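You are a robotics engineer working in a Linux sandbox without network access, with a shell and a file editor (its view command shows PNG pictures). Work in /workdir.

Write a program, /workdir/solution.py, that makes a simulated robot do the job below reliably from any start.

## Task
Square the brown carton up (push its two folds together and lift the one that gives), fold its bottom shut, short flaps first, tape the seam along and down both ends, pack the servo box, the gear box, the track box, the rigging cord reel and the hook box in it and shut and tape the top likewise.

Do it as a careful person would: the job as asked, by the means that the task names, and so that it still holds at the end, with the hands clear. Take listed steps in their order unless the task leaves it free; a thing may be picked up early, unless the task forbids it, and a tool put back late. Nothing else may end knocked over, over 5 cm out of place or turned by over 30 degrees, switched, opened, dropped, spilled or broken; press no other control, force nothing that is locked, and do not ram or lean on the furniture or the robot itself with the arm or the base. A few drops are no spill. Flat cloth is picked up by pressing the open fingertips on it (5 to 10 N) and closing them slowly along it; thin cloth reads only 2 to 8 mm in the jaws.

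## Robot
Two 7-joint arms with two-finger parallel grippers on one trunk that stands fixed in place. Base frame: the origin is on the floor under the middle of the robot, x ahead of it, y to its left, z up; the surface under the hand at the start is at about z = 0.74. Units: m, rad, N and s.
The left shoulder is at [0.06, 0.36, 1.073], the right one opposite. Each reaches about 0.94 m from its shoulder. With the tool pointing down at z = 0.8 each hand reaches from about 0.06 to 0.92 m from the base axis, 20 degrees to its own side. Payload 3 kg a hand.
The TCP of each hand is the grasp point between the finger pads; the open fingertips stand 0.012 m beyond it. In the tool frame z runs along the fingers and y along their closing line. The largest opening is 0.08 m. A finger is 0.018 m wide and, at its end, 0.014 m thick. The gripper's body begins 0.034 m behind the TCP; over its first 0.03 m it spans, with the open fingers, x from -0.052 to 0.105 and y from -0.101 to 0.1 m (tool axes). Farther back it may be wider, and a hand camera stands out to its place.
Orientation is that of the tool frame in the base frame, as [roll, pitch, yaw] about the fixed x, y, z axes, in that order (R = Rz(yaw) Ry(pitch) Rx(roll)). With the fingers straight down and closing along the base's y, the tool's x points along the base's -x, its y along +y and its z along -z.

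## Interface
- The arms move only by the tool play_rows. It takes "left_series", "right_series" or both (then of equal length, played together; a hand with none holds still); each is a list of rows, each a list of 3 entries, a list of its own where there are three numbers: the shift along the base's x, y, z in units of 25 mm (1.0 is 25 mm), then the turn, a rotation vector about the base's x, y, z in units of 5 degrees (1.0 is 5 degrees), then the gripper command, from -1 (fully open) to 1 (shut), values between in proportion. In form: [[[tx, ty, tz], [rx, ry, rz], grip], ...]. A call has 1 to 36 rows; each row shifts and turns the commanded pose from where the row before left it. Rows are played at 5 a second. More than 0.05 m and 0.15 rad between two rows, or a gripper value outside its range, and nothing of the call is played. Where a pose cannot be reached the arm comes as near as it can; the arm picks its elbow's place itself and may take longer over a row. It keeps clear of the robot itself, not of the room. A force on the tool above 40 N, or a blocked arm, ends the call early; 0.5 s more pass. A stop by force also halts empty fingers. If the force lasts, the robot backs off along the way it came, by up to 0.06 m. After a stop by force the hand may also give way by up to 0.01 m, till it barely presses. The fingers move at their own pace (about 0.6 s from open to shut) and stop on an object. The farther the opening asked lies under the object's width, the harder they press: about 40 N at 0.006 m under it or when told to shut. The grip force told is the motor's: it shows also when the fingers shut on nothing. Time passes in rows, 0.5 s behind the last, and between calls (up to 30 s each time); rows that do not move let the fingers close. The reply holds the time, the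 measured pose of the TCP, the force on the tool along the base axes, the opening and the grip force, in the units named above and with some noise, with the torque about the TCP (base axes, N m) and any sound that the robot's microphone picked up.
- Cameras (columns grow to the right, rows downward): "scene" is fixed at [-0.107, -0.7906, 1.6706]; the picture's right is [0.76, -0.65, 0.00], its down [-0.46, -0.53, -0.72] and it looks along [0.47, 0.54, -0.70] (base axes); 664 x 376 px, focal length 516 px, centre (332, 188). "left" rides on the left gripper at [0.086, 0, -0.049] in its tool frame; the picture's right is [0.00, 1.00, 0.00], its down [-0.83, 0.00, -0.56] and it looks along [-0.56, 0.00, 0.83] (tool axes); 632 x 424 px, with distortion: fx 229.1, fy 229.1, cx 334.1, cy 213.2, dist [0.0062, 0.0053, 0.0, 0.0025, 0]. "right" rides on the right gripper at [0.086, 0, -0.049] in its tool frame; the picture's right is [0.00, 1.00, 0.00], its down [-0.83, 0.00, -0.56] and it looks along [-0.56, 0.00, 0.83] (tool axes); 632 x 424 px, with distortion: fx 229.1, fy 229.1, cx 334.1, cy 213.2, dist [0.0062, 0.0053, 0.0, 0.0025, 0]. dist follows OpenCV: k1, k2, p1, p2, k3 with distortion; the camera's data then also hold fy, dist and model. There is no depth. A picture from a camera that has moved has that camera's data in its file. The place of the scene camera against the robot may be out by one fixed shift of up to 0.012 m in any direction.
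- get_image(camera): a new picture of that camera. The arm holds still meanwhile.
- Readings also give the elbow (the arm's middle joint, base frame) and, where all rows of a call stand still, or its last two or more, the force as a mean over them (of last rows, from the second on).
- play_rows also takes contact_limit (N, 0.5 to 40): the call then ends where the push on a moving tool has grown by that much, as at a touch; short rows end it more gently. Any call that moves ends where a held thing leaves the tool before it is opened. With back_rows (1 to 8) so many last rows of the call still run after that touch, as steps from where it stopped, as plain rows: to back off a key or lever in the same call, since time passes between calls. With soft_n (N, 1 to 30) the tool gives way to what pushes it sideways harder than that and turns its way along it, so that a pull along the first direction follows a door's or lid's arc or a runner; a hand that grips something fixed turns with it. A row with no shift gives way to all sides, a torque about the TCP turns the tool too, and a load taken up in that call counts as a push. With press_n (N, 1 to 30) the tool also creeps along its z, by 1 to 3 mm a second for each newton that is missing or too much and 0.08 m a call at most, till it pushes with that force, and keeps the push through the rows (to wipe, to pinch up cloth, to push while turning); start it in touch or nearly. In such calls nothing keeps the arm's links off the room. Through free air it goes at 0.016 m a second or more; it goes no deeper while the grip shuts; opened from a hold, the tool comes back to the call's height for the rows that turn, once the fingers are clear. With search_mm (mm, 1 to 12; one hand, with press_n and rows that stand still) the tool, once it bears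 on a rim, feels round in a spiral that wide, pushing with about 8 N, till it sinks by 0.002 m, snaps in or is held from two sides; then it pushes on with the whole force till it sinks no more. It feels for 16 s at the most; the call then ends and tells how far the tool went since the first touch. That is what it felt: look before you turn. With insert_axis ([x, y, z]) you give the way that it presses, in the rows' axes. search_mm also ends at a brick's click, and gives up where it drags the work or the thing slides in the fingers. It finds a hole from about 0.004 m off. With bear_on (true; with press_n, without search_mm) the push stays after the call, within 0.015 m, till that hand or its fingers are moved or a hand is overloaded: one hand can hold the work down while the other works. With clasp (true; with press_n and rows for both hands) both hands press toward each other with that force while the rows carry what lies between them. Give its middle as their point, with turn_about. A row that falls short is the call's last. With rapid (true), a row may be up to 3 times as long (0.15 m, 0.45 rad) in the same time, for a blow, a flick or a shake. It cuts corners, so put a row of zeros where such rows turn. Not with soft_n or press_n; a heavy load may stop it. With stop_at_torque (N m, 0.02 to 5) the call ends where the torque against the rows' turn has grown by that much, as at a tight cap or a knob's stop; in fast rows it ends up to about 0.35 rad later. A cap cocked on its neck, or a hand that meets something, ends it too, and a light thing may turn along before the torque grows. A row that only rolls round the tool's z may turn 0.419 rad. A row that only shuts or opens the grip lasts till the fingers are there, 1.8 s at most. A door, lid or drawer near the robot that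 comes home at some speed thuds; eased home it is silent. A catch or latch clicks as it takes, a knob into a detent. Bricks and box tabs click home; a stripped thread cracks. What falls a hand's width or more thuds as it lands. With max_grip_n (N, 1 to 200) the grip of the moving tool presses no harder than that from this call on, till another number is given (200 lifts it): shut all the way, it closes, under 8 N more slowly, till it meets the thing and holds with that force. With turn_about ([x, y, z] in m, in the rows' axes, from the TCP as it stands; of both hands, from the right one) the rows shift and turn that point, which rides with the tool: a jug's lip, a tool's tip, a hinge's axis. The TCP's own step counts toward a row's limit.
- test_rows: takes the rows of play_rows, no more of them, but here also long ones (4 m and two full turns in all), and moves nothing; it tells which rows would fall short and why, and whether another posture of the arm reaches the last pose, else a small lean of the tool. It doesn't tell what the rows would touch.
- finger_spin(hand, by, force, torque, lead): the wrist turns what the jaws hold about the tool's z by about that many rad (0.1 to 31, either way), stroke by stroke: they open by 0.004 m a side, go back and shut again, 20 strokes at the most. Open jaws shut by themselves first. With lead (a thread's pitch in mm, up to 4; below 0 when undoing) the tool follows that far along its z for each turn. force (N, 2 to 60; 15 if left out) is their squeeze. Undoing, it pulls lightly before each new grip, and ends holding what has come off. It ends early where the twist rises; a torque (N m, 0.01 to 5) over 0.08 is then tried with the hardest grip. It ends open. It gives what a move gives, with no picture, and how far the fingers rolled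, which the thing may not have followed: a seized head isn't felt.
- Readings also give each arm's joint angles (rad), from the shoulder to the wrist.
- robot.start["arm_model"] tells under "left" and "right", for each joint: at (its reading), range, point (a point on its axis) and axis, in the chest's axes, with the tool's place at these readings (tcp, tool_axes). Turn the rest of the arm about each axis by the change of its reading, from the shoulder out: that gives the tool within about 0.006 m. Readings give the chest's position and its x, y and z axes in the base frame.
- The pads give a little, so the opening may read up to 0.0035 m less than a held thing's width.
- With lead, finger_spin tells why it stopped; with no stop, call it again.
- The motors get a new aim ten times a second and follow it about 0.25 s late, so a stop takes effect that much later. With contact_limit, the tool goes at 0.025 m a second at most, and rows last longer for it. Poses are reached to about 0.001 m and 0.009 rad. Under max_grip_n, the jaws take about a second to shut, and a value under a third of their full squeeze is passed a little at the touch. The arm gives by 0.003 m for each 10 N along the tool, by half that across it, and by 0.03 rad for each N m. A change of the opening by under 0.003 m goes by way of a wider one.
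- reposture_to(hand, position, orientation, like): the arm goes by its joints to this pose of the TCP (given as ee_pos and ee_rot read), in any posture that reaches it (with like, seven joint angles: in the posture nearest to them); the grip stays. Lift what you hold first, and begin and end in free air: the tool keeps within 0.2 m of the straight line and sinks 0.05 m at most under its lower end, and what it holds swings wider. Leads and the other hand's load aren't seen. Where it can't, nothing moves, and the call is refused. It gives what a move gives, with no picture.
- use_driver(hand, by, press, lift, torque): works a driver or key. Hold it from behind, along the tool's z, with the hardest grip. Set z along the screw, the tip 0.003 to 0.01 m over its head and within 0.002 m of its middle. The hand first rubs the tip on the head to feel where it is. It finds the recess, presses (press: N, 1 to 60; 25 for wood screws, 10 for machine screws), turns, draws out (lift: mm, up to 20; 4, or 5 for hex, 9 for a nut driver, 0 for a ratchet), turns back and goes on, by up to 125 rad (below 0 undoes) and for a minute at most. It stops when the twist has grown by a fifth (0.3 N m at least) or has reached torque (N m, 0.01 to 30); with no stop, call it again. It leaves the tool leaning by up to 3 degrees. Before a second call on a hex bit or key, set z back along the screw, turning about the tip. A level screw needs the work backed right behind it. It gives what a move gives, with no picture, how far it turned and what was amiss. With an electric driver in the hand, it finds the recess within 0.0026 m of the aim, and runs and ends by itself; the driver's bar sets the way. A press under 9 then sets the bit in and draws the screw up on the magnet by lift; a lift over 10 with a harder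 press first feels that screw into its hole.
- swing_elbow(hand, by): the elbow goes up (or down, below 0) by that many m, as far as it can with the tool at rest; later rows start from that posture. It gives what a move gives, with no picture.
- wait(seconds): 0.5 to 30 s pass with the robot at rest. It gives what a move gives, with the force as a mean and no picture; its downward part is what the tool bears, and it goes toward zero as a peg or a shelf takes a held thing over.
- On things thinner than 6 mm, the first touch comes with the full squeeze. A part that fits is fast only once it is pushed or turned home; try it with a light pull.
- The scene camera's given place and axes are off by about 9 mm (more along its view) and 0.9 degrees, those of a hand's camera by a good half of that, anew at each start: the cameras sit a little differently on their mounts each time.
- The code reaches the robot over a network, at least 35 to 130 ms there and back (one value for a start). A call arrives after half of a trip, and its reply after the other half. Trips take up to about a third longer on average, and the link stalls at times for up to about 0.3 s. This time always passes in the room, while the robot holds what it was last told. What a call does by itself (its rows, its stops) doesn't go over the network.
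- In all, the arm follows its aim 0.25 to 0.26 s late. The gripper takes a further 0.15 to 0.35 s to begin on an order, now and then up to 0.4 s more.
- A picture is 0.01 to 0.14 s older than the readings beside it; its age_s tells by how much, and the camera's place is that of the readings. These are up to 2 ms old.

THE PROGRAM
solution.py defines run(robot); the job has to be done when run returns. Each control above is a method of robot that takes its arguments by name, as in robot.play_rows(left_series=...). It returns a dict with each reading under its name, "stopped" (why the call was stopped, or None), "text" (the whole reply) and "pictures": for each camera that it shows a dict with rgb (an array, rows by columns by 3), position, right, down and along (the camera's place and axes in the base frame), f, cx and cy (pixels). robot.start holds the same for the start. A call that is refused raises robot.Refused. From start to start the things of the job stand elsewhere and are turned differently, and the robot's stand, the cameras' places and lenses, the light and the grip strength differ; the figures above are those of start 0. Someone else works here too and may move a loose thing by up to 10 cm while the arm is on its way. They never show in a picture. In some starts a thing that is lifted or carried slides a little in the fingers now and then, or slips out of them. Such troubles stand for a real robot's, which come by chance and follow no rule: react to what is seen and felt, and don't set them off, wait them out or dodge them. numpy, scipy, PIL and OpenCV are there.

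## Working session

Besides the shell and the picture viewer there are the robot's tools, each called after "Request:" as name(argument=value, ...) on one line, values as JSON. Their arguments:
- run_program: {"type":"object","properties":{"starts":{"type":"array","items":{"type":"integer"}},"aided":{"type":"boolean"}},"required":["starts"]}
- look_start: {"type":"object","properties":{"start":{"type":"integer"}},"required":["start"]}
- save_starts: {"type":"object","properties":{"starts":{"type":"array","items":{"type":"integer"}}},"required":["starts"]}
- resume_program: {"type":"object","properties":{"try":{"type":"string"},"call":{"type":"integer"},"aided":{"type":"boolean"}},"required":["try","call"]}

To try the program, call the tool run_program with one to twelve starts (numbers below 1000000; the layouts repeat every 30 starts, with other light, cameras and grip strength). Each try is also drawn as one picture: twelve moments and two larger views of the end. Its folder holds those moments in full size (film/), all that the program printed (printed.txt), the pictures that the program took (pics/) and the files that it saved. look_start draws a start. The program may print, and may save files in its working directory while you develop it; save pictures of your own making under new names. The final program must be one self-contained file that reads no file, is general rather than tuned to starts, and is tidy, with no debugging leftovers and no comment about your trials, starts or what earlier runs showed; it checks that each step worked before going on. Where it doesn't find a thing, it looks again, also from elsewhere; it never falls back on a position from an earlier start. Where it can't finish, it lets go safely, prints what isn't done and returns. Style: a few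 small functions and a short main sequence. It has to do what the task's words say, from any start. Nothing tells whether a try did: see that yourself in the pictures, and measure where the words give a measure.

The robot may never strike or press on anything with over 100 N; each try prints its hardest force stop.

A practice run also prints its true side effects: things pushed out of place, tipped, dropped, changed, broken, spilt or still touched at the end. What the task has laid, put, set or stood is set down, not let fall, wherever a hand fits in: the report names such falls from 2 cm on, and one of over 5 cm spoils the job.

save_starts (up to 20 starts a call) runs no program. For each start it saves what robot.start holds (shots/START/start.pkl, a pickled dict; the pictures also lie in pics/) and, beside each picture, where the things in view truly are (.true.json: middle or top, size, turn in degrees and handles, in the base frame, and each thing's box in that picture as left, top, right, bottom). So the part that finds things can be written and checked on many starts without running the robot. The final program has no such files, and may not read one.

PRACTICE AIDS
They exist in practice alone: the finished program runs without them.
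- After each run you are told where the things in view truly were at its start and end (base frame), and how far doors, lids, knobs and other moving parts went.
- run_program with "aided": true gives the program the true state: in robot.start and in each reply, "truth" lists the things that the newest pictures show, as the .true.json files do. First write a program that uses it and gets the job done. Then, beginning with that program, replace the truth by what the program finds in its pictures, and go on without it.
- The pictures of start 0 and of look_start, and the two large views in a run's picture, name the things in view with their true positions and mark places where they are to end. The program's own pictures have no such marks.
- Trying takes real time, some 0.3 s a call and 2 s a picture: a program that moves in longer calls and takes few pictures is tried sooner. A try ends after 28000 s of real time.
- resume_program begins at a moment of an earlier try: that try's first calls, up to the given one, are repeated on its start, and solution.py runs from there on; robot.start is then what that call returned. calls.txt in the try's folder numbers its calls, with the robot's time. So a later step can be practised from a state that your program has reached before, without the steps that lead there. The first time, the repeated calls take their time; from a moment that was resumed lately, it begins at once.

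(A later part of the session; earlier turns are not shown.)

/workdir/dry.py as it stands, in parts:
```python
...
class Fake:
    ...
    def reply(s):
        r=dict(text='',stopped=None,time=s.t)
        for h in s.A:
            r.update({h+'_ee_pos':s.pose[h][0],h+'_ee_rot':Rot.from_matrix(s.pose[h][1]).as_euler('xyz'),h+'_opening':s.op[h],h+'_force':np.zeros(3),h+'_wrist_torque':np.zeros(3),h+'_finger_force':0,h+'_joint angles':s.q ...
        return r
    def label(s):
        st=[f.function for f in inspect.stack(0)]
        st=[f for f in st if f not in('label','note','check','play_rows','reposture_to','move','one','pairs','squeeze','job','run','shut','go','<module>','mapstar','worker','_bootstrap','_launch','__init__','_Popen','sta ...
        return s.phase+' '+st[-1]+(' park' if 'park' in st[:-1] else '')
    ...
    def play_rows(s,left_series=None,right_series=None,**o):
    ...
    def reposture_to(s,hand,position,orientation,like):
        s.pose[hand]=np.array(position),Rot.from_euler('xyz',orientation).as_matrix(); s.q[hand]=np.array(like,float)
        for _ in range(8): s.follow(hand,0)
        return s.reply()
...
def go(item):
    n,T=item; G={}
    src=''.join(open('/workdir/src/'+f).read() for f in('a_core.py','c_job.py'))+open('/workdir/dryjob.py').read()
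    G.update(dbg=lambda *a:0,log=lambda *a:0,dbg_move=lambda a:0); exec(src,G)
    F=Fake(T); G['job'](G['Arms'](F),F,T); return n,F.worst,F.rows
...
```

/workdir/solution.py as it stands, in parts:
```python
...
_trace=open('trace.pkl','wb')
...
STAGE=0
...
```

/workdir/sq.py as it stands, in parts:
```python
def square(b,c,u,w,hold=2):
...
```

```bash
cd /workdir; cat > src/a_core.py <<'E'
"""Erects a carton, tapes its bottom, packs five goods in it and tapes its top."""
from collections import namedtuple
from itertools import combinations

import cv2
import numpy as np
from scipy.optimize import least_squares
from scipy.spatial.transform import Rotation

X, Y, Z = np.eye(3)
HANDS = ('left', 'right')
SHOULDER = {'left': (0.06, 0.36, 0), 'right': (0.06, -0.36, 0)}
PARKING = {'left': (0.57, 0.2, 1.12), 'right': (0.57, -0.45, 1.12)}
TIP = 0.012                                    # fingertips beyond the TCP
CAMERA = np.array([0.086, 0, -0.049])          # in the tool frame
ROLLER = np.array([-0.1915, -0.032, -0.002])   # the tape gun's roller in the tool frame
TABLE = 0.74
BOARD = TABLE + 0.006
HALF_LENGTH, HALF_WIDTH, HALF_HEIGHT = 0.1, 0.07, 0.0475
UPRIGHT = TABLE + HALF_HEIGHT                  # height of the carton's middle on its bottom
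UPTURNED = TABLE + 0.116                       # and on its open top flaps

Thing = namedtuple('Thing', 'middle along')    # along is the level direction of its length


class Trouble(Exception):
    """A step did not go as it should."""


def require(condition, complaint):
    if not condition:
        raise Trouble(complaint)


# ---------------------------------------------------------------- geometry

def vec(*values):
    return np.array(values, float)


def unit(v):
    return v / np.linalg.norm(v)


def level(p, z=0):
    return vec(p[0], p[1], z)


def apart(p, q):
    return np.linalg.norm(level(p) - level(q))


def sind(degrees):
    return np.sin(np.radians(degrees))


def cosd(degrees):
    return np.cos(np.radians(degrees))


def rot(axis, degrees):
    return Rotation.from_rotvec(unit(axis) * np.radians(degrees)).as_matrix()


def heading(degrees):
    return vec(cosd(degrees), sind(degrees), 0)


def bearing(v):
    return np.degrees(np.arctan2(v[1], v[0]))


def left_of(v):
    return np.cross(Z, v)


def frame(z, x):
    """Tool orientation with the fingers along z and the camera on the side of x."""
    z = unit(z)
    x = unit(x - z * (x @ z))
    return np.column_stack([x, np.cross(z, x), z])


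DOWN = frame(-Z, -X)


def jaws(opening):
    return max(-1.0, 1 - opening / 0.04)


def shifted(pose, by):
    return (pose[0] + by, *pose[1:])


# ---------------------------------------------------------------- motion

class Arms:
    """Moves the hands through waypoints (position, orientation, grip); None keeps a value."""

    def __init__(self, robot):
        self.robot, self.now, self.heard = robot, robot.start, ''
        self.grip = {h: jaws(self.opening(h)) for h in HANDS}
        self.aim = {h: self.pose(h) for h in HANDS}

    def pose(self, hand):
        return vec(*self.now[hand + '_ee_pos']), Rotation.from_euler('xyz', self.now[hand + '_ee_rot']).as_matrix()

    def force(self, hand):
        return vec(*self.now.get(hand + '_mean force', self.now[hand + '_force']))

    def torque(self, hand):
        return vec(*self.now[hand + '_wrist_torque'])

    def opening(self, hand):
        return self.now[hand + '_opening']

    def clamping(self):
        """The force with which the hands press toward each other."""
        return (self.force('left') - self.force('right')) @ unit(self.pose('left')[0] - self.pose('right')[0]) / 2

    def by(self, hand, shift):
        return (self.aim[hand][0] + shift,)

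    def rows(self, ways, step, turn):
        series = {h: [] for h in ways}
        for i in range(max(map(len, ways.values()))):
            legs = {}
            for hand, way in ways.items():
                old = (*self.aim[hand], self.grip[hand])
                given = (*(way[i] if i < len(way) else ()), None, None, None)
                p, R, self.grip[hand] = (o if g is None else g for o, g in zip(old, given))
                legs[hand] = p - old[0], Rotation.from_matrix(R @ old[1].T).as_rotvec()
                self.aim[hand] = p, R
            count = int(max(max(np.linalg.norm(s) / step, np.linalg.norm(t) / turn) for s, t in legs.values())) + 1
            for hand, (s, t) in legs.items():
                row = [(s / count / 0.025).tolist(), (np.degrees(t) / count / 5).tolist(), float(self.grip[hand])]
                series[hand] += [row] * count
        return series

    def move(self, left=None, right=None, step=0.04, turn=0.14, still=0, **options):
        ways = {h: way + [()] * still for h, way in zip(HANDS, (left, right)) if way}
        series = self.rows(ways, step, turn)
        for i in range(0, len(series[next(iter(ways))]), 36):
            self.now = self.robot.play_rows(**{h + '_series': s[i:i + 36] for h, s in series.items()}, **options)
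            self.heard += ''.join(line for line in self.now['text'].splitlines() if line.startswith('heard'))
            dbg_move(self)
            if self.now['stopped']:
                break
        short = [h for h in ways if np.linalg.norm(self.pose(h)[0] - self.aim[h][0]) > 0.02]
        if short or self.now['stopped'] or 'press_n' in options:
            self.aim.update({h: self.pose(h) for h in ways})
        require(not self.now['stopped'], self.now['stopped'])
        require(not short or 'press_n' in options, 'a hand fell short')

    def one(self, hand, way, **options):
        self.move(**{hand: way}, **options)

    def pairs(self, way, **options):
        left, right = zip(*way)
        self.move(list(left), list(right), **options)

    def squeeze(self, hand, grip):
        self.one(hand, [(None, None, grip)], still=4)

    def wait(self, seconds):
        self.now = self.robot.wait(seconds=seconds)

    def park(self, *hands):
        """Straight up, then out to the hand's own side."""
        ways = {h: [(level(self.aim[h][0], max(self.aim[h][0][2], 1.06)),), (vec(*PARKING[h]), DOWN)]
                for h in hands or HANDS}
        self.move(**ways)
        for hand in ways:
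            self.set_elbow(hand, 0.1)

    def set_elbow(self, hand, swivel):
        """Gives the parked arm a known posture; a greater swivel keeps the elbow up as the hand reaches across."""
        if abs(self.now[hand + '_joint angles'][0] - swivel) > 0.15:
            self.now = self.robot.reposture_to(hand=hand, position=list(PARKING[hand]), orientation=[np.pi, 0, np.pi],
                                               like=[swivel, -0.05, 0.3 - swivel, 2.05, 0, 1.15, 0.3])
            self.aim[hand] = self.pose(hand)
            dbg_move(self, True)

E
cat > src/c_job.py <<'E'
# ---------------------------------------------------------------- erecting and turning the carton

def square_up(arms, carton):
    """Pushes the folds together, lifts the right one and bends the walls past square so that they rest square."""
    u = carton.along
    c = level(carton.middle, TABLE) - u * 0.003

    def lifter(along, up, lean=22, roll=12, yaw=0):
        """The right hand with the corner of one fingertip on the right fold."""
        R = rot(Z, -yaw) @ rot(u, roll) @ frame(-Z * cosd(lean) - u * sind(lean), -u)
        return c + u * along + Z * up - left_of(u) * 0.008 - R @ vec(-0.009, -0.025, TIP), R, jaws(0.05)

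    def backer(along, up=0.0025, lean=0):
        """The left hand with the edge of its fingertips behind the left fold."""
        R = frame(-Z * cosd(lean) + u * sind(lean), u)
        return c + u * along + Z * up - R @ vec(-0.009, 0, TIP), R, jaws(0.04)

    def opening(angle, depth):
        depth *= np.interp(angle, [8, 14, 20, 40], [1, 0.6, 0.38, 0.13])
        return backer(0.1 - depth - 0.14 * (1 - cosd(angle))), lifter(-0.244 + depth, 0.14 * sind(angle) - 0.001)

    def raising(angle):
        f, foot = np.interp(angle, [45, 84], [0, 1]), np.interp(angle, [45, 55], [-0.141, -0.21])
        return (backer(foot + 0.2 + max(-0.0015, 0.038 - 0.0685 * cosd(angle)), max(0.0025, 0.0685 * sind(angle) - 0.048)),
                lifter(foot - 0.14 * cosd(angle) - 0.0025 + 0.002 * f, 0.14 * sind(angle) - 0.001 - 0.003 * f,
                       22 - 22 * f, 12 + 3 * f, 45 * f))

    def leaning(angle, press):
        """The other fingertip bears on the upper wall, so that the lower one holds on the table."""
        return lifter(-0.2105 - 0.14 * cosd(angle) + 0.009 * cosd(angle) / sind(angle),
                      0.14 * sind(angle) - 0.001 - press, 0, 10, 45)

    beside = backer(0.111, 0.0035, 20), lifter(-0.248, 0.004)
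    arms.pairs([[shifted(p, Z * up) for p in beside] for up in (0.12, 0.06)])
    arms.pairs([beside], step=0.005, contact_limit=10)
    arms.move([backer(0.103, 0.0035, 20), backer(0.101)], step=0.003)
    depth = 0.011
    for _ in range(4):
        arms.pairs([opening(2, depth)], step=0.003, still=2)
        dbg(arms, 'pushed %.4f' % depth)
        if arms.clamping() > 27:
            break
        depth += min(29 - arms.clamping(), 12) / 2000
    require(arms.clamping() > 22, 'the folds are not between the fingers')
    arms.pairs([opening(a, depth) for a in (3, 4, 5, 6, 8, 10, 12, 14, 17, 20, 24)], step=0.02, still=2)
    dbg(arms, '24')
    require(2 < arms.clamping() < 17, 'the fold did not lift')
    arms.pairs([opening(a, depth) for a in (28, 32, 36, 40, 45)], step=0.02, still=2)
    arms.pairs([raising(a) for a in (*range(46, 56), *range(58, 89, 2))], step=0.02, still=2)
    dbg(arms, '88')
    arms.move(right=[leaning(88, 0.003)], turn=0.03, still=2)
    arms.move([arms.by('left', u * 0.01), arms.by('left', u * 0.03 + Z * 0.04), arms.by('left', u * 0.15 + Z * 0.2)],
              [leaning(92, 0.003), leaning(96, 0.003)], step=0.02)
    arms.move(right=[leaning(a, 0.003) for a in range(99, 136, 3)], step=0.02, still=10)
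    dbg(arms, 'over')
    arms.move(right=[leaning(a, 0.001) for a in range(135, 89, -3)], step=0.02, still=2)
    arms.move(right=[arms.by('right', Z * 0.004 - u * 0.006), arms.by('right', Z * 0.03 - u * 0.03)], step=0.005)


def on_wall(middle, inward, reach, line, tilt, camera):
    """Pose with both fingertips on a wall; line rolls the hand about inward, camera is 1 above and -1 below."""
    below = rot(inward * np.sign(inward[1]), line) @ -Z
    z = inward * cosd(tilt) + below * sind(tilt)
    tips = middle - inward * (reach + 0.009 * abs(sind(tilt)))
    return tips - z * TIP, frame(z, -camera * below), jaws(0.052)


def carry(arms, poses, steps):
    """Clamps the carton between both hands, takes it through poses(share of the way, gap) and lets go."""
    arms.pairs([[shifted(p, Z * 0.1) for p in poses(0, 0.022)]])
    arms.pairs([poses(0, 0.022), poses(0, 0.006)], step=0.005, contact_limit=10)
    for gap in np.arange(0, -0.009, -0.001):
        arms.pairs([poses(0, gap)], step=0.003, still=2)
        if arms.clamping() > 6:
            break
    dbg(arms, 'clamp %.4f' % gap)
    require(arms.clamping() > 6, 'the carton is not between the hands')
    arms.pairs([poses(f, gap) for f in np.linspace(0, 1, steps)[1:-1]], step=0.02)
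    dbg(arms, 'carried')
    arms.pairs([poses(1, gap)], step=0.003, still=2)
    arms.pairs([poses(1, 0.022)], step=0.01)


def upturn(arms, carton, spot):
    """Rolls the lying carton onto its top flaps, with its length along y."""
    c, u = carton

    def poses(f, gap, roll_ahead=0):
        roll, lift = np.interp(f, [0.05, 0.95], [0, 90]), np.interp(f, [0, 0.05, 0.95, 1], [0, 0.012, 0.012, 0])
        axis = heading(np.interp(roll, [0, 90], [bearing(u), 90]))
        middle = level(c + (spot - c) * roll / 90, TABLE + 0.0735 * cosd(roll) + 0.116 * sind(roll) + lift)
        middle += rot(axis, roll) @ (Z * 0.04 + left_of(axis) * 0.012)
        return (on_wall(middle, -axis, 0.103 + gap, roll - 27 + roll_ahead, 22 + 13 * f, -1),
                on_wall(middle, axis, 0.103 + gap, roll - 27, 50 - 15 * f, 1))

    arms.pairs([[shifted(p, Z * 0.15) for p in poses(0, 0.03, 45)]])
    carry(arms, poses, 21)


def turn_over(arms, carton, spot):
    """Rolls the carton from its top flaps onto its taped bottom, with its length along x."""
    c, u = carton

    def poses(f, gap):
        roll = np.interp(f, [0.15, 0.9], [0, 180])
        height = np.interp(f, [0, 0.15, 0.75, 0.9, 0.975, 1], [UPTURNED, 0.911, 0.911, 0.88, UPRIGHT + 0.01, UPRIGHT + 0.002])
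        middle = level(c + (spot - c) * min(f / 0.15, 1), height)
        axis = heading(90 + np.interp(f, [0, 0.15, 0.75, 0.95], [bearing(u), -10, -10, 0]))
        tilt = np.interp(roll, [0, 90, 135, 180], [55, 0, -10, -36])
        return [on_wall(middle, inward, 0.0715 + gap, roll, tilt, -1) for inward in (-axis, axis)]

    arms.set_elbow('left', 0.7)
    carry(arms, poses, 41)


def slide(arms, carton, goal):
    """Pinches a standing long flap and slides the carton to the goal."""

    def pinch(f):
        along = heading(np.interp(f, [0, 1], [bearing(carton.along), bearing(goal.along)]))
        p = carton.middle + level(goal.middle - carton.middle) * f - left_of(along) * 0.0715
        return p + Z * 0.095, frame(-Z, -along)

    p, R = pinch(0)
    arms.move(right=[(p + Z * 0.05, R, jaws(0.05))])
    arms.move(right=[(p,)], step=0.005, contact_limit=6)
    arms.squeeze('right', 1)
    dbg(arms, 'pinch %.4f' % arms.opening('right'))
    try:
        require(arms.opening('right') > 0.0012, 'the flap is not in the fingers')
        arms.move(right=[pinch(f) for f in np.linspace(0.1, 1, 10)], step=0.015, turn=0.07, still=2)
    finally:
        arms.squeeze('right', jaws(0.04))


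# ---------------------------------------------------------------- folding

def on_flap(hinge, inward, angle, reach, tilt, opening, gap=0.0):
    """Pose with the fingertips on the outside of a flap folded in by angle, reach from its hinge."""
    z = inward * cosd(tilt) - Z * sind(tilt)
    normal = inward * cosd(angle) - Z * sind(angle)
    tips = hinge + reach * (inward * sind(angle) + Z * cosd(angle))
    tips -= normal * (0.003 + gap + 0.009 * abs(sind(angle - tilt)))
    return tips - z * TIP, frame(z, Z * inward[1]), jaws(opening)


def fold_pair(arms, poses, slow, furthest, gap, seconds):
    """Both hands fold two opposite flaps together and hold them there to set the creases."""
    arms.pairs([[shifted(p, Z * 0.09) for p in poses(0, 0.04)]])
    arms.pairs([poses(0, 0.025), poses(0, 0.005)], step=0.005, contact_limit=8)
    arms.pairs([poses(a, 0) for a in range(0, slow[0], 5)], step=0.008)
    for angle in slow:
        arms.pairs([poses(angle, 0)])
        for _ in range(8):
            if max(np.linalg.norm(arms.force(h)) for h in HANDS) > 21:
                arms.wait(0.5)
    arms.pairs([poses(a, 0) for a in range(slow[-1], furthest, 5)], step=0.008)
    arms.pairs([poses(furthest, gap)], step=0.003, still=2)
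    dbg(arms, 'folded', True)
    arms.wait(seconds)
    arms.pairs([poses(a, 0) for a in range(furthest, 19, -10)] + [poses(0, 0.02)], step=0.015)


def fold_short_flaps(arms, carton):
    c, u = carton

    def poses(angle, gap):
        reach = np.interp(angle, [0, 60, 90, 135], [0.035, 0.03, 0.027, 0.022])
        tilt = np.interp(angle, [100, 135], [30, 46])
        return [on_flap(c + out * HALF_LENGTH + Z * 0.0425, -out, angle, reach, tilt, 0.06, gap) for out in (u, -u)]

    fold_pair(arms, poses, [10], 135, -0.0075, 20)


def fold_long_flaps(arms, carton):
    """They wedge on the edges of the short flaps at first, and get past them only slowly."""
    c, side = carton.middle, left_of(carton.along)

    def poses(angle, gap):
        reach = np.interp(angle, [0, 40, 90], [0.055, 0.05, 0.035])
        return [on_flap(c + out * HALF_WIDTH + Z * 0.046, -out, angle, reach, tilt, 0.076, gap)
                for out, tilt in ((side, 65), (-side, 38))]

    fold_pair(arms, poses, range(12, 39, 2), 90, -0.002, 4)


# ---------------------------------------------------------------- taping

def gun_pose(roller, ahead, lean):
    """Tool pose that puts the roller there, with the handle leaning ahead by lean."""
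    R = frame(np.cross(ahead, Z), Z * cosd(lean) + ahead * sind(lean))
    return roller - R @ ROLLER, R


def roller_place(arms):
    p, R = arms.pose('right')
    return p + R @ ROLLER


def holds_gun(arms):
    return 0.018 < arms.opening('right') < 0.027


def take_gun(arms, gun):
    """Returns the pose in which the hand took it."""
    c, u = gun
    grasp = c - u * 0.05 - left_of(u) * 0.016 - Z * 0.002, frame(-Z, -u)
    arms.move(right=[(*shifted(grasp, Z * 0.06), jaws(0.06))])
    arms.move(right=[grasp], step=0.005, contact_limit=8)
    arms.squeeze('right', 1)
    dbg(arms, 'gun %.4f %.0fN' % (arms.opening('right'), arms.now['right_finger_force']))
    return grasp


def return_gun(arms, grasp):
    if holds_gun(arms):
        here = arms.aim['right'][0]
        arms.move(right=[(level(here, max(here[2], grasp[0][2] + 0.22)),), shifted(grasp, Z * 0.22), shifted(grasp, Z * 0.02)])
        arms.move(right=[shifted(grasp, Z * 0.001)], step=0.004, still=2)
        dbg(arms, 'gun down')
    arms.squeeze('right', jaws(0.05))


def bear_on_wall(arms, inward, give):
    """Presses the roller on a wall; the wrist's torque tells its force more finely than the force reading does."""
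    lever = np.cross(roller_place(arms) - arms.pose('right')[0], -inward)
    free, force, touches = arms.torque('right'), 0, 0
    for _ in range(8):
        arms.move(right=[arms.by('right', inward * (4.6 - force) * give)], step=0.003, still=1)
        force = (arms.torque('right') - free) @ lever / (lever @ lever)
        touches += force > 3
        dbg_tape(arms, 'bear %.1f' % force)
        if force > 4 or touches == 3:
            return
    raise Trouble('the roller found no wall')


def tape_seam(arms, carton):
    """One strip up the far end, along the seam and down the near end, while the left hand holds the carton."""
    c, u = carton
    top, ahead, side = c + Z * HALF_HEIGHT, -u, left_of(u)
    dbg_frame(top, ahead, side)

    def gun(along, up, lean):
        return gun_pose(top + ahead * along + Z * up, ahead, lean)

    def roll_on_top(along, lean):
        goal = level(top + ahead * along, roller_place(arms)[2])
        arms.move(right=[gun_pose(goal, ahead, lean)], step=0.005, press_n=8, insert_axis=[0, 0, -1])
        dbg_tape(arms, 'top')

    def astride(up):
        return top + ahead * 0.07 + Z * (up + TIP), frame(-Z, ahead), jaws(0.056)

    def sideways(up):
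        return shifted(on_flap(top + u * 0.035 + side * HALF_WIDTH - Z * 0.003, -side, 90, 0.022, 70, 0.06), Z * up)

    aside = gun_pose(top - side * 0.22 + Z * 0.1, ahead, 50)
    arms.move([astride(0.1), astride(0.05)], [aside, gun_pose(top - side * 0.2 + u * 0.07 + Z * 0.07, ahead, 10)])
    arms.move([astride(-0.005)], step=0.005, still=2)
    dbg(arms, 'astride', True)
    arms.move(right=[gun(-0.13, 0.05, 5), gun(-0.128, -0.049, 5), gun(-0.12, -0.049, 5)], step=0.025, still=2)
    bear_on_wall(arms, ahead, 0.0014)
    arms.move(right=[arms.by('right', Z * 0.046)], step=0.005)
    dbg_tape(arms, 'far')
    arms.move(right=[gun(-0.117, 0, 5), gun(-0.113, 0.014, 8), gun(-0.102, 0.02, 10), gun(-0.095, 0.016, 10)], step=0.006)
    arms.move(right=[()], still=9, press_n=8, insert_axis=[0, 0, -1])
    roll_on_top(-0.07, 10)
    arms.move([astride(0.02)], step=0.01)
    arms.move([shifted(astride(0.03), side * 0.2), shifted(sideways(0.08), side * 0.15)])
    roll_on_top(0.085, 20)
    arms.move([sideways(0.05), sideways(0.01)])
    arms.move([sideways(-0.005)], step=0.004, still=2)
    dbg(arms, 'sideways', True)
    roll_on_top(0.097, 20)
    arms.move(right=[arms.by('right', Z * 0.005)], step=0.004, still=1)
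    arms.aim['right'] = arms.pose('right')
    arms.move(right=[gun(0.112, 0.014, 25), gun(0.125, 0.006, 54), gun(0.12, -0.007, 54)], step=0.006, turn=0.1, still=2)
    dbg_tape(arms, 'corner')
    bear_on_wall(arms, u, 0.0008)
    arms.move(right=[arms.by('right', -Z * 0.04)], step=0.004)
    dbg_tape(arms, 'near')
    p, R = arms.aim['right']
    arms.heard = ''
    for lean in (47, 44, 41, 38, 35):
        arms.move(right=[gun_pose(p + R @ ROLLER, ahead, lean)], step=0.005)
        if 'snap' in arms.heard:
            break
    dbg_tape(arms, 'lean %d' % lean)
    arms.move(right=[arms.by('right', ahead * 0.02)], step=0.004)
    arms.move(right=[gun(0.14, 0.06, 25)], step=0.02)
    arms.move([sideways(0.03)], step=0.01)
    arms.move([shifted(sideways(0.15), side * 0.15)], [aside])
    dbg_tape(arms, 'away')


# ---------------------------------------------------------------- packing

def pack(arms, good, size, slot):
    c, u = good
    grasp = level(c, BOARD + size[2] - 0.005)
    arms.move([(grasp + Z * 0.04, frame(-Z, u), jaws(size[1] + 0.026))])
    arms.move([(grasp,)], step=0.005, contact_limit=6)
    arms.squeeze('left', 1)
    dbg(arms, 'good %.4f' % arms.opening('left'))
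    arms.move([(level(c, slot[2] + 0.075),), (slot + Z * 0.075, frame(-Z, Y))], step=0.03)
    arms.move([(slot,)], step=0.005, contact_limit=6)
    arms.squeeze('left', jaws(size[1] + 0.008))
    arms.move([(slot + Z * 0.08,)])


E
cat > src/b_truth.py <<'E'
class Eyes:
    def __init__(self,arms): self.arms=arms; self.n=0
    def shoot(self,hand,target,height,yaw=0,lean=15):
        toward=level(SHOULDER[hand]-target); far=np.linalg.norm(toward)
        R=rot(Z,yaw)@rot(Y,lean)@DOWN
        cam=target+Z*height-heading(yaw)*height*sind(27-lean)+unit(toward)*.7*max(0,far-.62)
        p=self.arms.aim[hand][0]; q=cam-R@CAMERA
        self.arms.one(hand,[(level(p,max(p[2],min(q[2],1.06))),None,-1),(q,R)],still=1)
        r=self.arms.robot.get_image(camera=hand); self.T=truth(r); dbg_things(self.arms,self.T); return r['pictures'][hand]
    def save(self,kind,hand,prior,pose,pic):
        self.n+=1
        pickle.dump(dict(kind=kind,hand=hand,prior=prior and tuple(prior),true=pose and tuple(pose),T=self.T,tool=self.arms.pose(hand),pic={k:(cv2.imencode('.png',v)[1] if k=='rgb' else v) for k,v in pic.items()}),open('look%02d.pkl'%self.n,'wb'))
    def calibrate(self,hand,target):
        for yaw,lean,h in((-60,10,.3),(0,30,.3),(60,10,.3),(0,0,.36)):
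            self.save('calib',hand,None,None,self.shoot(hand,target,h,yaw,lean))
    def locate(self,hand,kind,prior):
        c,u=prior
        target,h={'leaflet':(c-X*.07,.44),'flat':(c-u*.07,.34),'tube':(c+Z*.146,.25),'gun':(c,.28)}.get(kind,(c+Z*.116,.21) if kind in('open','half') else (c+Z*.05,.25) if kind in('roof','shut') else (c,.25))
        pic=self.shoot(hand,target,h)
        try: pose=Thing(*true_pose(self.T,kind,prior))
        except KeyError:
            if kind!='leaflet': raise Trouble('no '+kind)
            self.shoot(hand,target+X*.1-Y*.05,h); pose=Thing(*true_pose(self.T,kind,prior))
        self.save(kind,hand,prior,pose,pic)
        log('LOOK',kind,pose[0],round(bearing(pose[1])),'moved',(pose[0]-c)[:2],flaps(self.T) if kind in('tube','half','roof','shut') else '')
        return pose


E
cat > src/dbg.py <<'E'
import pickle
np.set_printoptions(precision=4, suppress=True, linewidth=160)
_log=open('log.txt','w'); _trace=open('trace.pkl','wb'); _S=dict(seen={},heard=0)
def log(*a): print(*a,file=_log,flush=True)
def truth(r): return {t['name'].replace('brown carton ',''): t for t in r.get('truth', [])}
def flaps(T): return ' '.join('%s=%.0f'%(n[0]+n.split()[1][0].upper(),t['now']) for n,t in sorted(T.items()) if 'now' in t and abs(t['now'])>3 and abs(t['now']-90)>1.5)
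def dbg_things(arms,T):
    for n,t in T.items():
        if 'now' in t or 'centre' not in t: continue
        c=vec(*t['centre']); near=min(np.linalg.norm(arms.pose(h)[0]-c) for h in HANDS)<(.24 if n=='brown carton' else .09)
        old=_S['seen'].get(n); _S['seen'][n]=c,near
        if old and np.linalg.norm(c-old[0])>.008 and not near and not old[1]: log('  MOVED t=%.0f'%arms.now['time'],n,old[0],c)
def dbg_move(arms,joints=False):
    pickle.dump({k:v for k,v in arms.now.items() if k not in('pictures',)},_trace); _trace.flush()
    dbg_things(arms,truth(arms.now))
    if arms.now['left_elbow'][1]>.4: log('  ELBOW t=%.0f'%arms.now['time'],arms.now['left_elbow'])
    if joints: log('  posture t=%.0f'%arms.now['time'],*(np.round(arms.now[h+'_joint angles'][:3],2) for h in HANDS))
    extra=[l[:200] for l in arms.now['text'].split('\n') if not l.startswith(('time','left_','right_','chest','left joints','right joints','stops so','heard: rip'))]
    if extra or arms.now['stopped']: log('  TXT t=%.0f'%arms.now['time'],extra)
def dbg(arms,tag,show=False):
    T=truth(arms.now); c=T.get('brown carton',{})
    log('[%s] t=%.0f'%(tag,arms.now['time']),c.get('centre',''),c.get('yaw',''),c.get('tilt',''),flaps(T) if show else T.get('right wall',{}).get('now',''),'L',arms.force('left').round(0),'R',arms.force('right').round(0))
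def dbg_frame(top,ahead,side): _S['top'],_S['F']=top,np.column_stack([ahead,side,Z])
def dbg_tape(arms,tag):
    F=_S['F']; h=arms.heard[_S['heard']:] if _S['heard']<=len(arms.heard) else arms.heard; _S['heard']=len(arms.heard)
    log('   ',tag,((roller_place(arms)-_S['top'])@F*1000).round(1),'F',(arms.force('right')@F+Z*4.2).round(0),'T %.2f'%(arms.torque('right')@F[:,1]),arms.opening('right'),h.replace('heard:',''))
def true_pose(T,kind,prior):
    c0,u0=prior; c0=c0.copy()
    if kind in('flat','tube','open','half','roof','shut'):
        t=T['brown carton']; u=heading(t['yaw']); c=vec(*t['centre'])
        if kind=='tube' and 'back wall' in T: c=vec(*T['back wall']['centre'])*.7+c*.3
        if kind not in('flat','tube'):
            if 'inside' in T: c=vec(*T['inside']['top'])
            else: c=min((c+s*np.cross(Z,u)*.0715 for s in(1,-1)),key=lambda q:np.linalg.norm((q-c0)[:2]))
    else:
        t=T[{'gun':'red tape gun'}.get(kind,kind)]; u=heading(t['yaw']); c=vec(*t['centre'])
        if 'reel' in kind: u=u0
        if kind=='leaflet': u=u*np.sign(u[1]); c=c-np.cross(u,Z)*.0965
    c[2]=c0[2]
    return c,u*np.sign(u@u0)
E
cat > src/d_main.py <<'E'
GOODS = {'servo box': ((0.062, 0.044, 0.026), (0, -0.031)),
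         'gear box': ((0.056, 0.05, 0.024), (0, 0.033)),
         'track box': ((0.084, 0.036, 0.028), (-0.05, 0)),
         'rigging cord reel': ((0.044, 0.044, 0.028), (0.048, 0.037)),
         'hook box': ((0.07, 0.034, 0.03), (0.05, -0.026))}


def ends(arms, eyes, carton):
    c,u=carton
    for s in (1,-1):
        R=rot(Y,-8)@DOWN if s<0 else rot(Y,55)@DOWN
        arms.move(right=[(c+u*s*.2+Z*.25-R@CAMERA,R)])
        r=arms.robot.get_image(camera='right'); eyes.T=truth(r); eyes.save('end','right',carton,carton,r['pictures']['right'])
        break


def shut(arms, eyes, carton, spot, gun):
    carton = eyes.locate('right', 'open', carton)
    arms.park()
    fold_short_flaps(arms, carton)
    arms.park()
    carton = eyes.locate('right', 'half', carton)
    goal = Thing(level(spot, carton[0][2]), heading(25))
    slide(arms, carton, goal)
    carton = eyes.locate('right', 'half', goal)
    arms.park()
    fold_long_flaps(arms, carton)
    arms.park()
    eyes.locate('right', 'roof', carton)
    gun = eyes.locate('right', 'gun', gun)
    grasp = take_gun(arms, gun)
    arms.move(right=[shifted(grasp, Z * 0.03)], step=0.01)
    arms.move(right=[shifted(grasp, Z * 0.22)], step=0.03)
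    carton = eyes.locate('left', 'roof', carton)
    tape_seam(arms, carton)
    return_gun(arms, grasp)
    arms.park()
    return eyes.locate('right', 'shut', carton)


def job(arms, eyes, stage=0):
    arms.park()
    if stage < 1:
        eyes.calibrate('left', vec(0.5, 0.1, TABLE))
        arms.park('left')
        eyes.calibrate('right', vec(0.5, -0.3, TABLE))
    leaflet = eyes.locate('right', 'leaflet', (vec(0.72, -0.2, TABLE), Y))
    foot = leaflet[0]
    spot = vec(np.clip(0.485, foot[0] - 0.255, foot[0] - 0.17), foot[1] + 0.06, TABLE)
    gun = vec(foot[0] - 0.19, foot[1] - 0.29, BOARD + 0.029), X
    if stage < 1:
        carton = eyes.locate('right', 'flat', (foot + vec(-0.19, 0.085, 0), Y))
        arms.park()
        square_up(arms, carton)
        arms.park()
        carton = eyes.locate('right', 'tube', (carton[0] - carton[1] * 0.12, carton[1]))
        arms.park()
        upturn(arms, carton, spot - Y * 0.015)
        arms.park()
    if stage < 2:
        carton = shut(arms, eyes, (level(spot - Y * 0.015, UPTURNED), Y), spot, gun)
        arms.park()
        turn_over(arms, carton, spot - Y * 0.01)
        arms.park()
    carton = level(spot - Y * 0.01, UPRIGHT), X
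    if stage < 3:
        for name, (size, (along, across)) in GOODS.items():
            carton = eyes.locate('left', 'open', carton)
            good = eyes.locate('left', name, (vec(foot[0] - 0.21, foot[1] + 0.315, BOARD), Y))
            c, u = carton
            pack(arms, good, size, c + u * along + left_of(u) * across + Z * 0.088)
        carton = eyes.locate('left', 'open', carton)
        arms.park()
    if stage < 4:
        carton = eyes.locate('right', 'open', carton)
        slide(arms, carton, Thing(spot - Y * 0.015, Y))
    shut(arms, eyes, (level(spot - Y * 0.015, UPRIGHT), Y), spot, gun)
    arms.park()


def run(robot):
    arms = Arms(robot)
    try:
        job(arms, Eyes(arms), STAGE)
    except Trouble as trouble:
        log('TROUBLE', trouble)
        dbg(arms, 'end', True)
E
cat > dryjob.py <<'E'
_exec=exec
require=lambda *a:0
dbg_tape=dbg_frame=dbg_things=lambda *a:0
def bear_on_wall(arms,inward,give): arms.move(right=[arms.by('right',inward*.008)])
holds_gun=lambda a:True
exec(open('/workdir/src/b_truth.py').read()); exec(open('/workdir/src/d_main.py').read()); _job=job
truth=lambda r:{}; flaps=lambda T:''
Eyes.save=lambda *a:0
def job(arms,F,T):
    F.get_image=lambda camera:dict(pictures={camera:None})
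    k=T['back wall']; C=vec(*k['pivot'][:2],TABLE); u=unit(vec(*k['centre'][:2],TABLE)-C)
    def tp(_,kind,prior):
        if kind=='leaflet': return level(vec(*T['leaflet']['centre'])-X*.0965,TABLE),Y
        if kind=='flat': return C+u*.24,u
        if kind=='gun': g=T['red tape gun']; return vec(*g['centre']),heading(g['yaw'])
        if kind in GOODS: F.goods=False; F.phase='T'; return level(T[kind]['centre'],BOARD),Y
        return prior
    globals()['true_pose']=tp
    _job(arms,Eyes(arms))
E
sed -i "s/dbg_move=lambda a:0/dbg_move=lambda *a:0/" dry.py srch.py; sed -i "s/'attempt','play')/'attempt','play','locate','_job','set_elbow')/; s/h+'_joint angles':s.q\[h\]})/h+'_joint angles':s.q[h],h+'_mean force':np.array([0,30. if h=='left' else -30.,0])*(s.t<99)+np.array([0,7.5 if h=='left' else -7.5,0])})/" dry.py; time python3 dry.py
```

```text
multiprocessing.pool.RemoteTraceback: 
"""
Traceback (most recent call last):
  File "/workdir/dry.py", line 106, in go
    F=Fake(T); G['job'](G['Arms'](F),F,T); return n,F.worst,F.rows
               ~~~~~~~~^^^^^^^^^^^^^^^^^^
  File "<string>", line 513, in job
  File "<string>", line 61, in job
  File "<string>", line 32, in shut
  File "<string>", line 144, in move
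  File "/workdir/dry.py", line 84, in play_rows
    lab=s.label(); ser={h:x for h,x in(('left',left_series),('right',right_series)) if x}
  File "/workdir/dry.py", line 55, in label
    return s.phase+' '+st[-1]+(' park' if 'park' in st[:-1] else '')
                       ~~^^^^
IndexError: list index out of range
"""

The above exception was the direct cause of the following exception:

Traceback (most recent call last):
  File "/workdir/dry.py", line 110, in <module>
    res=Pool(2).map(go,[(n,Ls[n]) for n in pick]); pickle.dump(res,open('v/dry.pkl','wb'))
IndexError: list index out of range

real	0m17.077s
user	0m26.020s
sys	0m0.405s
```

```bash
cd /workdir; ls; ls src; wc -l src/*; cat src/a_core.py
```

```text
bx.py
dbg.py
dry.py
dryjob.py
dshow.py
e1.py
e2.py
e3.py
e4.py
e5.py
e5h.py
e6.py
fitik.py
fl.py
geo.py
gn.py
ik.py
lay.py
lay2.py
lib0.py
lib1.py
looks.py
mk.sh
mont.py
p.sh
pics
runs
s1.py
s2.py
s3.py
shots
solution.py
sq.py
src
src_v1
srch.py
start0
t1.py
t2.py
t3.py
t_creep.py
t_long.py
t_tape.py
t_wall.py
tp.py
tr.py
v
a_core.py
b_truth.py
c_job.py
d_main.py
dbg.py
  183 src/a_core.py
   28 src/b_truth.py
  311 src/c_job.py
   87 src/d_main.py
   40 src/dbg.py
  649 total
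"""Erects a carton, tapes its bottom, packs five goods in it and tapes its top."""
from collections import namedtuple
from itertools import combinations

import cv2
import numpy as np
from scipy.optimize import least_squares
from scipy.spatial.transform import Rotation

X, Y, Z = np.eye(3)
HANDS = ('left', 'right')
SHOULDER = {'left': (0.06, 0.36, 0), 'right': (0.06, -0.36, 0)}
PARKING = {'left': (0.57, 0.2, 1.12), 'right': (0.57, -0.45, 1.12)}
TIP = 0.012                                    # fingertips beyond the TCP
CAMERA = np.array([0.086, 0, -0.049])          # in the tool frame
ROLLER = np.array([-0.1915, -0.032, -0.002])   # the tape gun's roller in the tool frame
TABLE = 0.74
BOARD = TABLE + 0.006
HALF_LENGTH, HALF_WIDTH, HALF_HEIGHT = 0.1, 0.07, 0.0475
UPRIGHT = TABLE + HALF_HEIGHT                  # height of the carton's middle on its bottom
UPTURNED = TABLE + 0.116                       # and on its open top flaps

Thing = namedtuple('Thing', 'middle along')    # along is the level direction of its length


class Trouble(Exception):
    """A step did not go as it should."""


def require(condition, complaint):
    if not condition:
        raise Trouble(complaint)


# ---------------------------------------------------------------- geometry

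def vec(*values):
    return np.array(values, float)


def unit(v):
    return v / np.linalg.norm(v)


def level(p, z=0):
    return vec(p[0], p[1], z)


def apart(p, q):
    return np.linalg.norm(level(p) - level(q))


def sind(degrees):
    return np.sin(np.radians(degrees))


def cosd(degrees):
    return np.cos(np.radians(degrees))


def rot(axis, degrees):
    return Rotation.from_rotvec(unit(axis) * np.radians(degrees)).as_matrix()


def heading(degrees):
    return vec(cosd(degrees), sind(degrees), 0)


def bearing(v):
    return np.degrees(np.arctan2(v[1], v[0]))


def left_of(v):
    return np.cross(Z, v)


def frame(z, x):
    """Tool orientation with the fingers along z and the camera on the side of x."""
    z = unit(z)
    x = unit(x - z * (x @ z))
    return np.column_stack([x, np.cross(z, x), z])


DOWN = frame(-Z, -X)


def jaws(opening):
    return max(-1.0, 1 - opening / 0.04)


def shifted(pose, by):
    return (pose[0] + by, *pose[1:])


# ---------------------------------------------------------------- motion

class Arms:
    """Moves the hands through waypoints (position, orientation, grip); None keeps a value."""

    def __init__(self, robot):
        self.robot, self.now, self.heard = robot, robot.start, ''
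        self.grip = {h: jaws(self.opening(h)) for h in HANDS}
        self.aim = {h: self.pose(h) for h in HANDS}

    def pose(self, hand):
        return vec(*self.now[hand + '_ee_pos']), Rotation.from_euler('xyz', self.now[hand + '_ee_rot']).as_matrix()

    def force(self, hand):
        return vec(*self.now.get(hand + '_mean force', self.now[hand + '_force']))

    def torque(self, hand):
        return vec(*self.now[hand + '_wrist_torque'])

    def opening(self, hand):
        return self.now[hand + '_opening']

    def clamping(self):
        """The force with which the hands press toward each other."""
        return (self.force('left') - self.force('right')) @ unit(self.pose('left')[0] - self.pose('right')[0]) / 2

    def by(self, hand, shift):
        return (self.aim[hand][0] + shift,)

    def rows(self, ways, step, turn):
        series = {h: [] for h in ways}
        for i in range(max(map(len, ways.values()))):
            legs = {}
            for hand, way in ways.items():
                old = (*self.aim[hand], self.grip[hand])
                given = (*(way[i] if i < len(way) else ()), None, None, None)
                p, R, self.grip[hand] = (o if g is None else g for o, g in zip(old, given))
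                legs[hand] = p - old[0], Rotation.from_matrix(R @ old[1].T).as_rotvec()
                self.aim[hand] = p, R
            count = int(max(max(np.linalg.norm(s) / step, np.linalg.norm(t) / turn) for s, t in legs.values())) + 1
            for hand, (s, t) in legs.items():
                row = [(s / count / 0.025).tolist(), (np.degrees(t) / count / 5).tolist(), float(self.grip[hand])]
                series[hand] += [row] * count
        return series

    def move(self, left=None, right=None, step=0.04, turn=0.14, still=0, **options):
        ways = {h: way + [()] * still for h, way in zip(HANDS, (left, right)) if way}
        series = self.rows(ways, step, turn)
        for i in range(0, len(series[next(iter(ways))]), 36):
            self.now = self.robot.play_rows(**{h + '_series': s[i:i + 36] for h, s in series.items()}, **options)
            self.heard += ''.join(line for line in self.now['text'].splitlines() if line.startswith('heard'))
            dbg_move(self)
            if self.now['stopped']:
                break
        short = [h for h in ways if np.linalg.norm(self.pose(h)[0] - self.aim[h][0]) > 0.02]
        if short or self.now['stopped'] or 'press_n' in options:
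            self.aim.update({h: self.pose(h) for h in ways})
        require(not self.now['stopped'], self.now['stopped'])
        require(not short or 'press_n' in options, 'a hand fell short')

    def one(self, hand, way, **options):
        self.move(**{hand: way}, **options)

    def pairs(self, way, **options):
        left, right = zip(*way)
        self.move(list(left), list(right), **options)

    def squeeze(self, hand, grip):
        self.one(hand, [(None, None, grip)], still=4)

    def wait(self, seconds):
        self.now = self.robot.wait(seconds=seconds)

    def park(self, *hands):
        """Straight up, then out to the hand's own side."""
        ways = {h: [(level(self.aim[h][0], max(self.aim[h][0][2], 1.06)),), (vec(*PARKING[h]), DOWN)]
                for h in hands or HANDS}
        self.move(**ways)
        for hand in ways:
            self.set_elbow(hand, 0.1)

    def set_elbow(self, hand, swivel):
        """Gives the parked arm a known posture; a greater swivel keeps the elbow up as the hand reaches across."""
        if abs(self.now[hand + '_joint angles'][0] - swivel) > 0.15:
            self.now = self.robot.reposture_to(hand=hand, position=list(PARKING[hand]), orientation=[np.pi, 0, np.pi],
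                                               like=[swivel, -0.05, 0.3 - swivel, 2.05, 0, 1.15, 0.3])
            self.aim[hand] = self.pose(hand)
            dbg_move(self, True)
```

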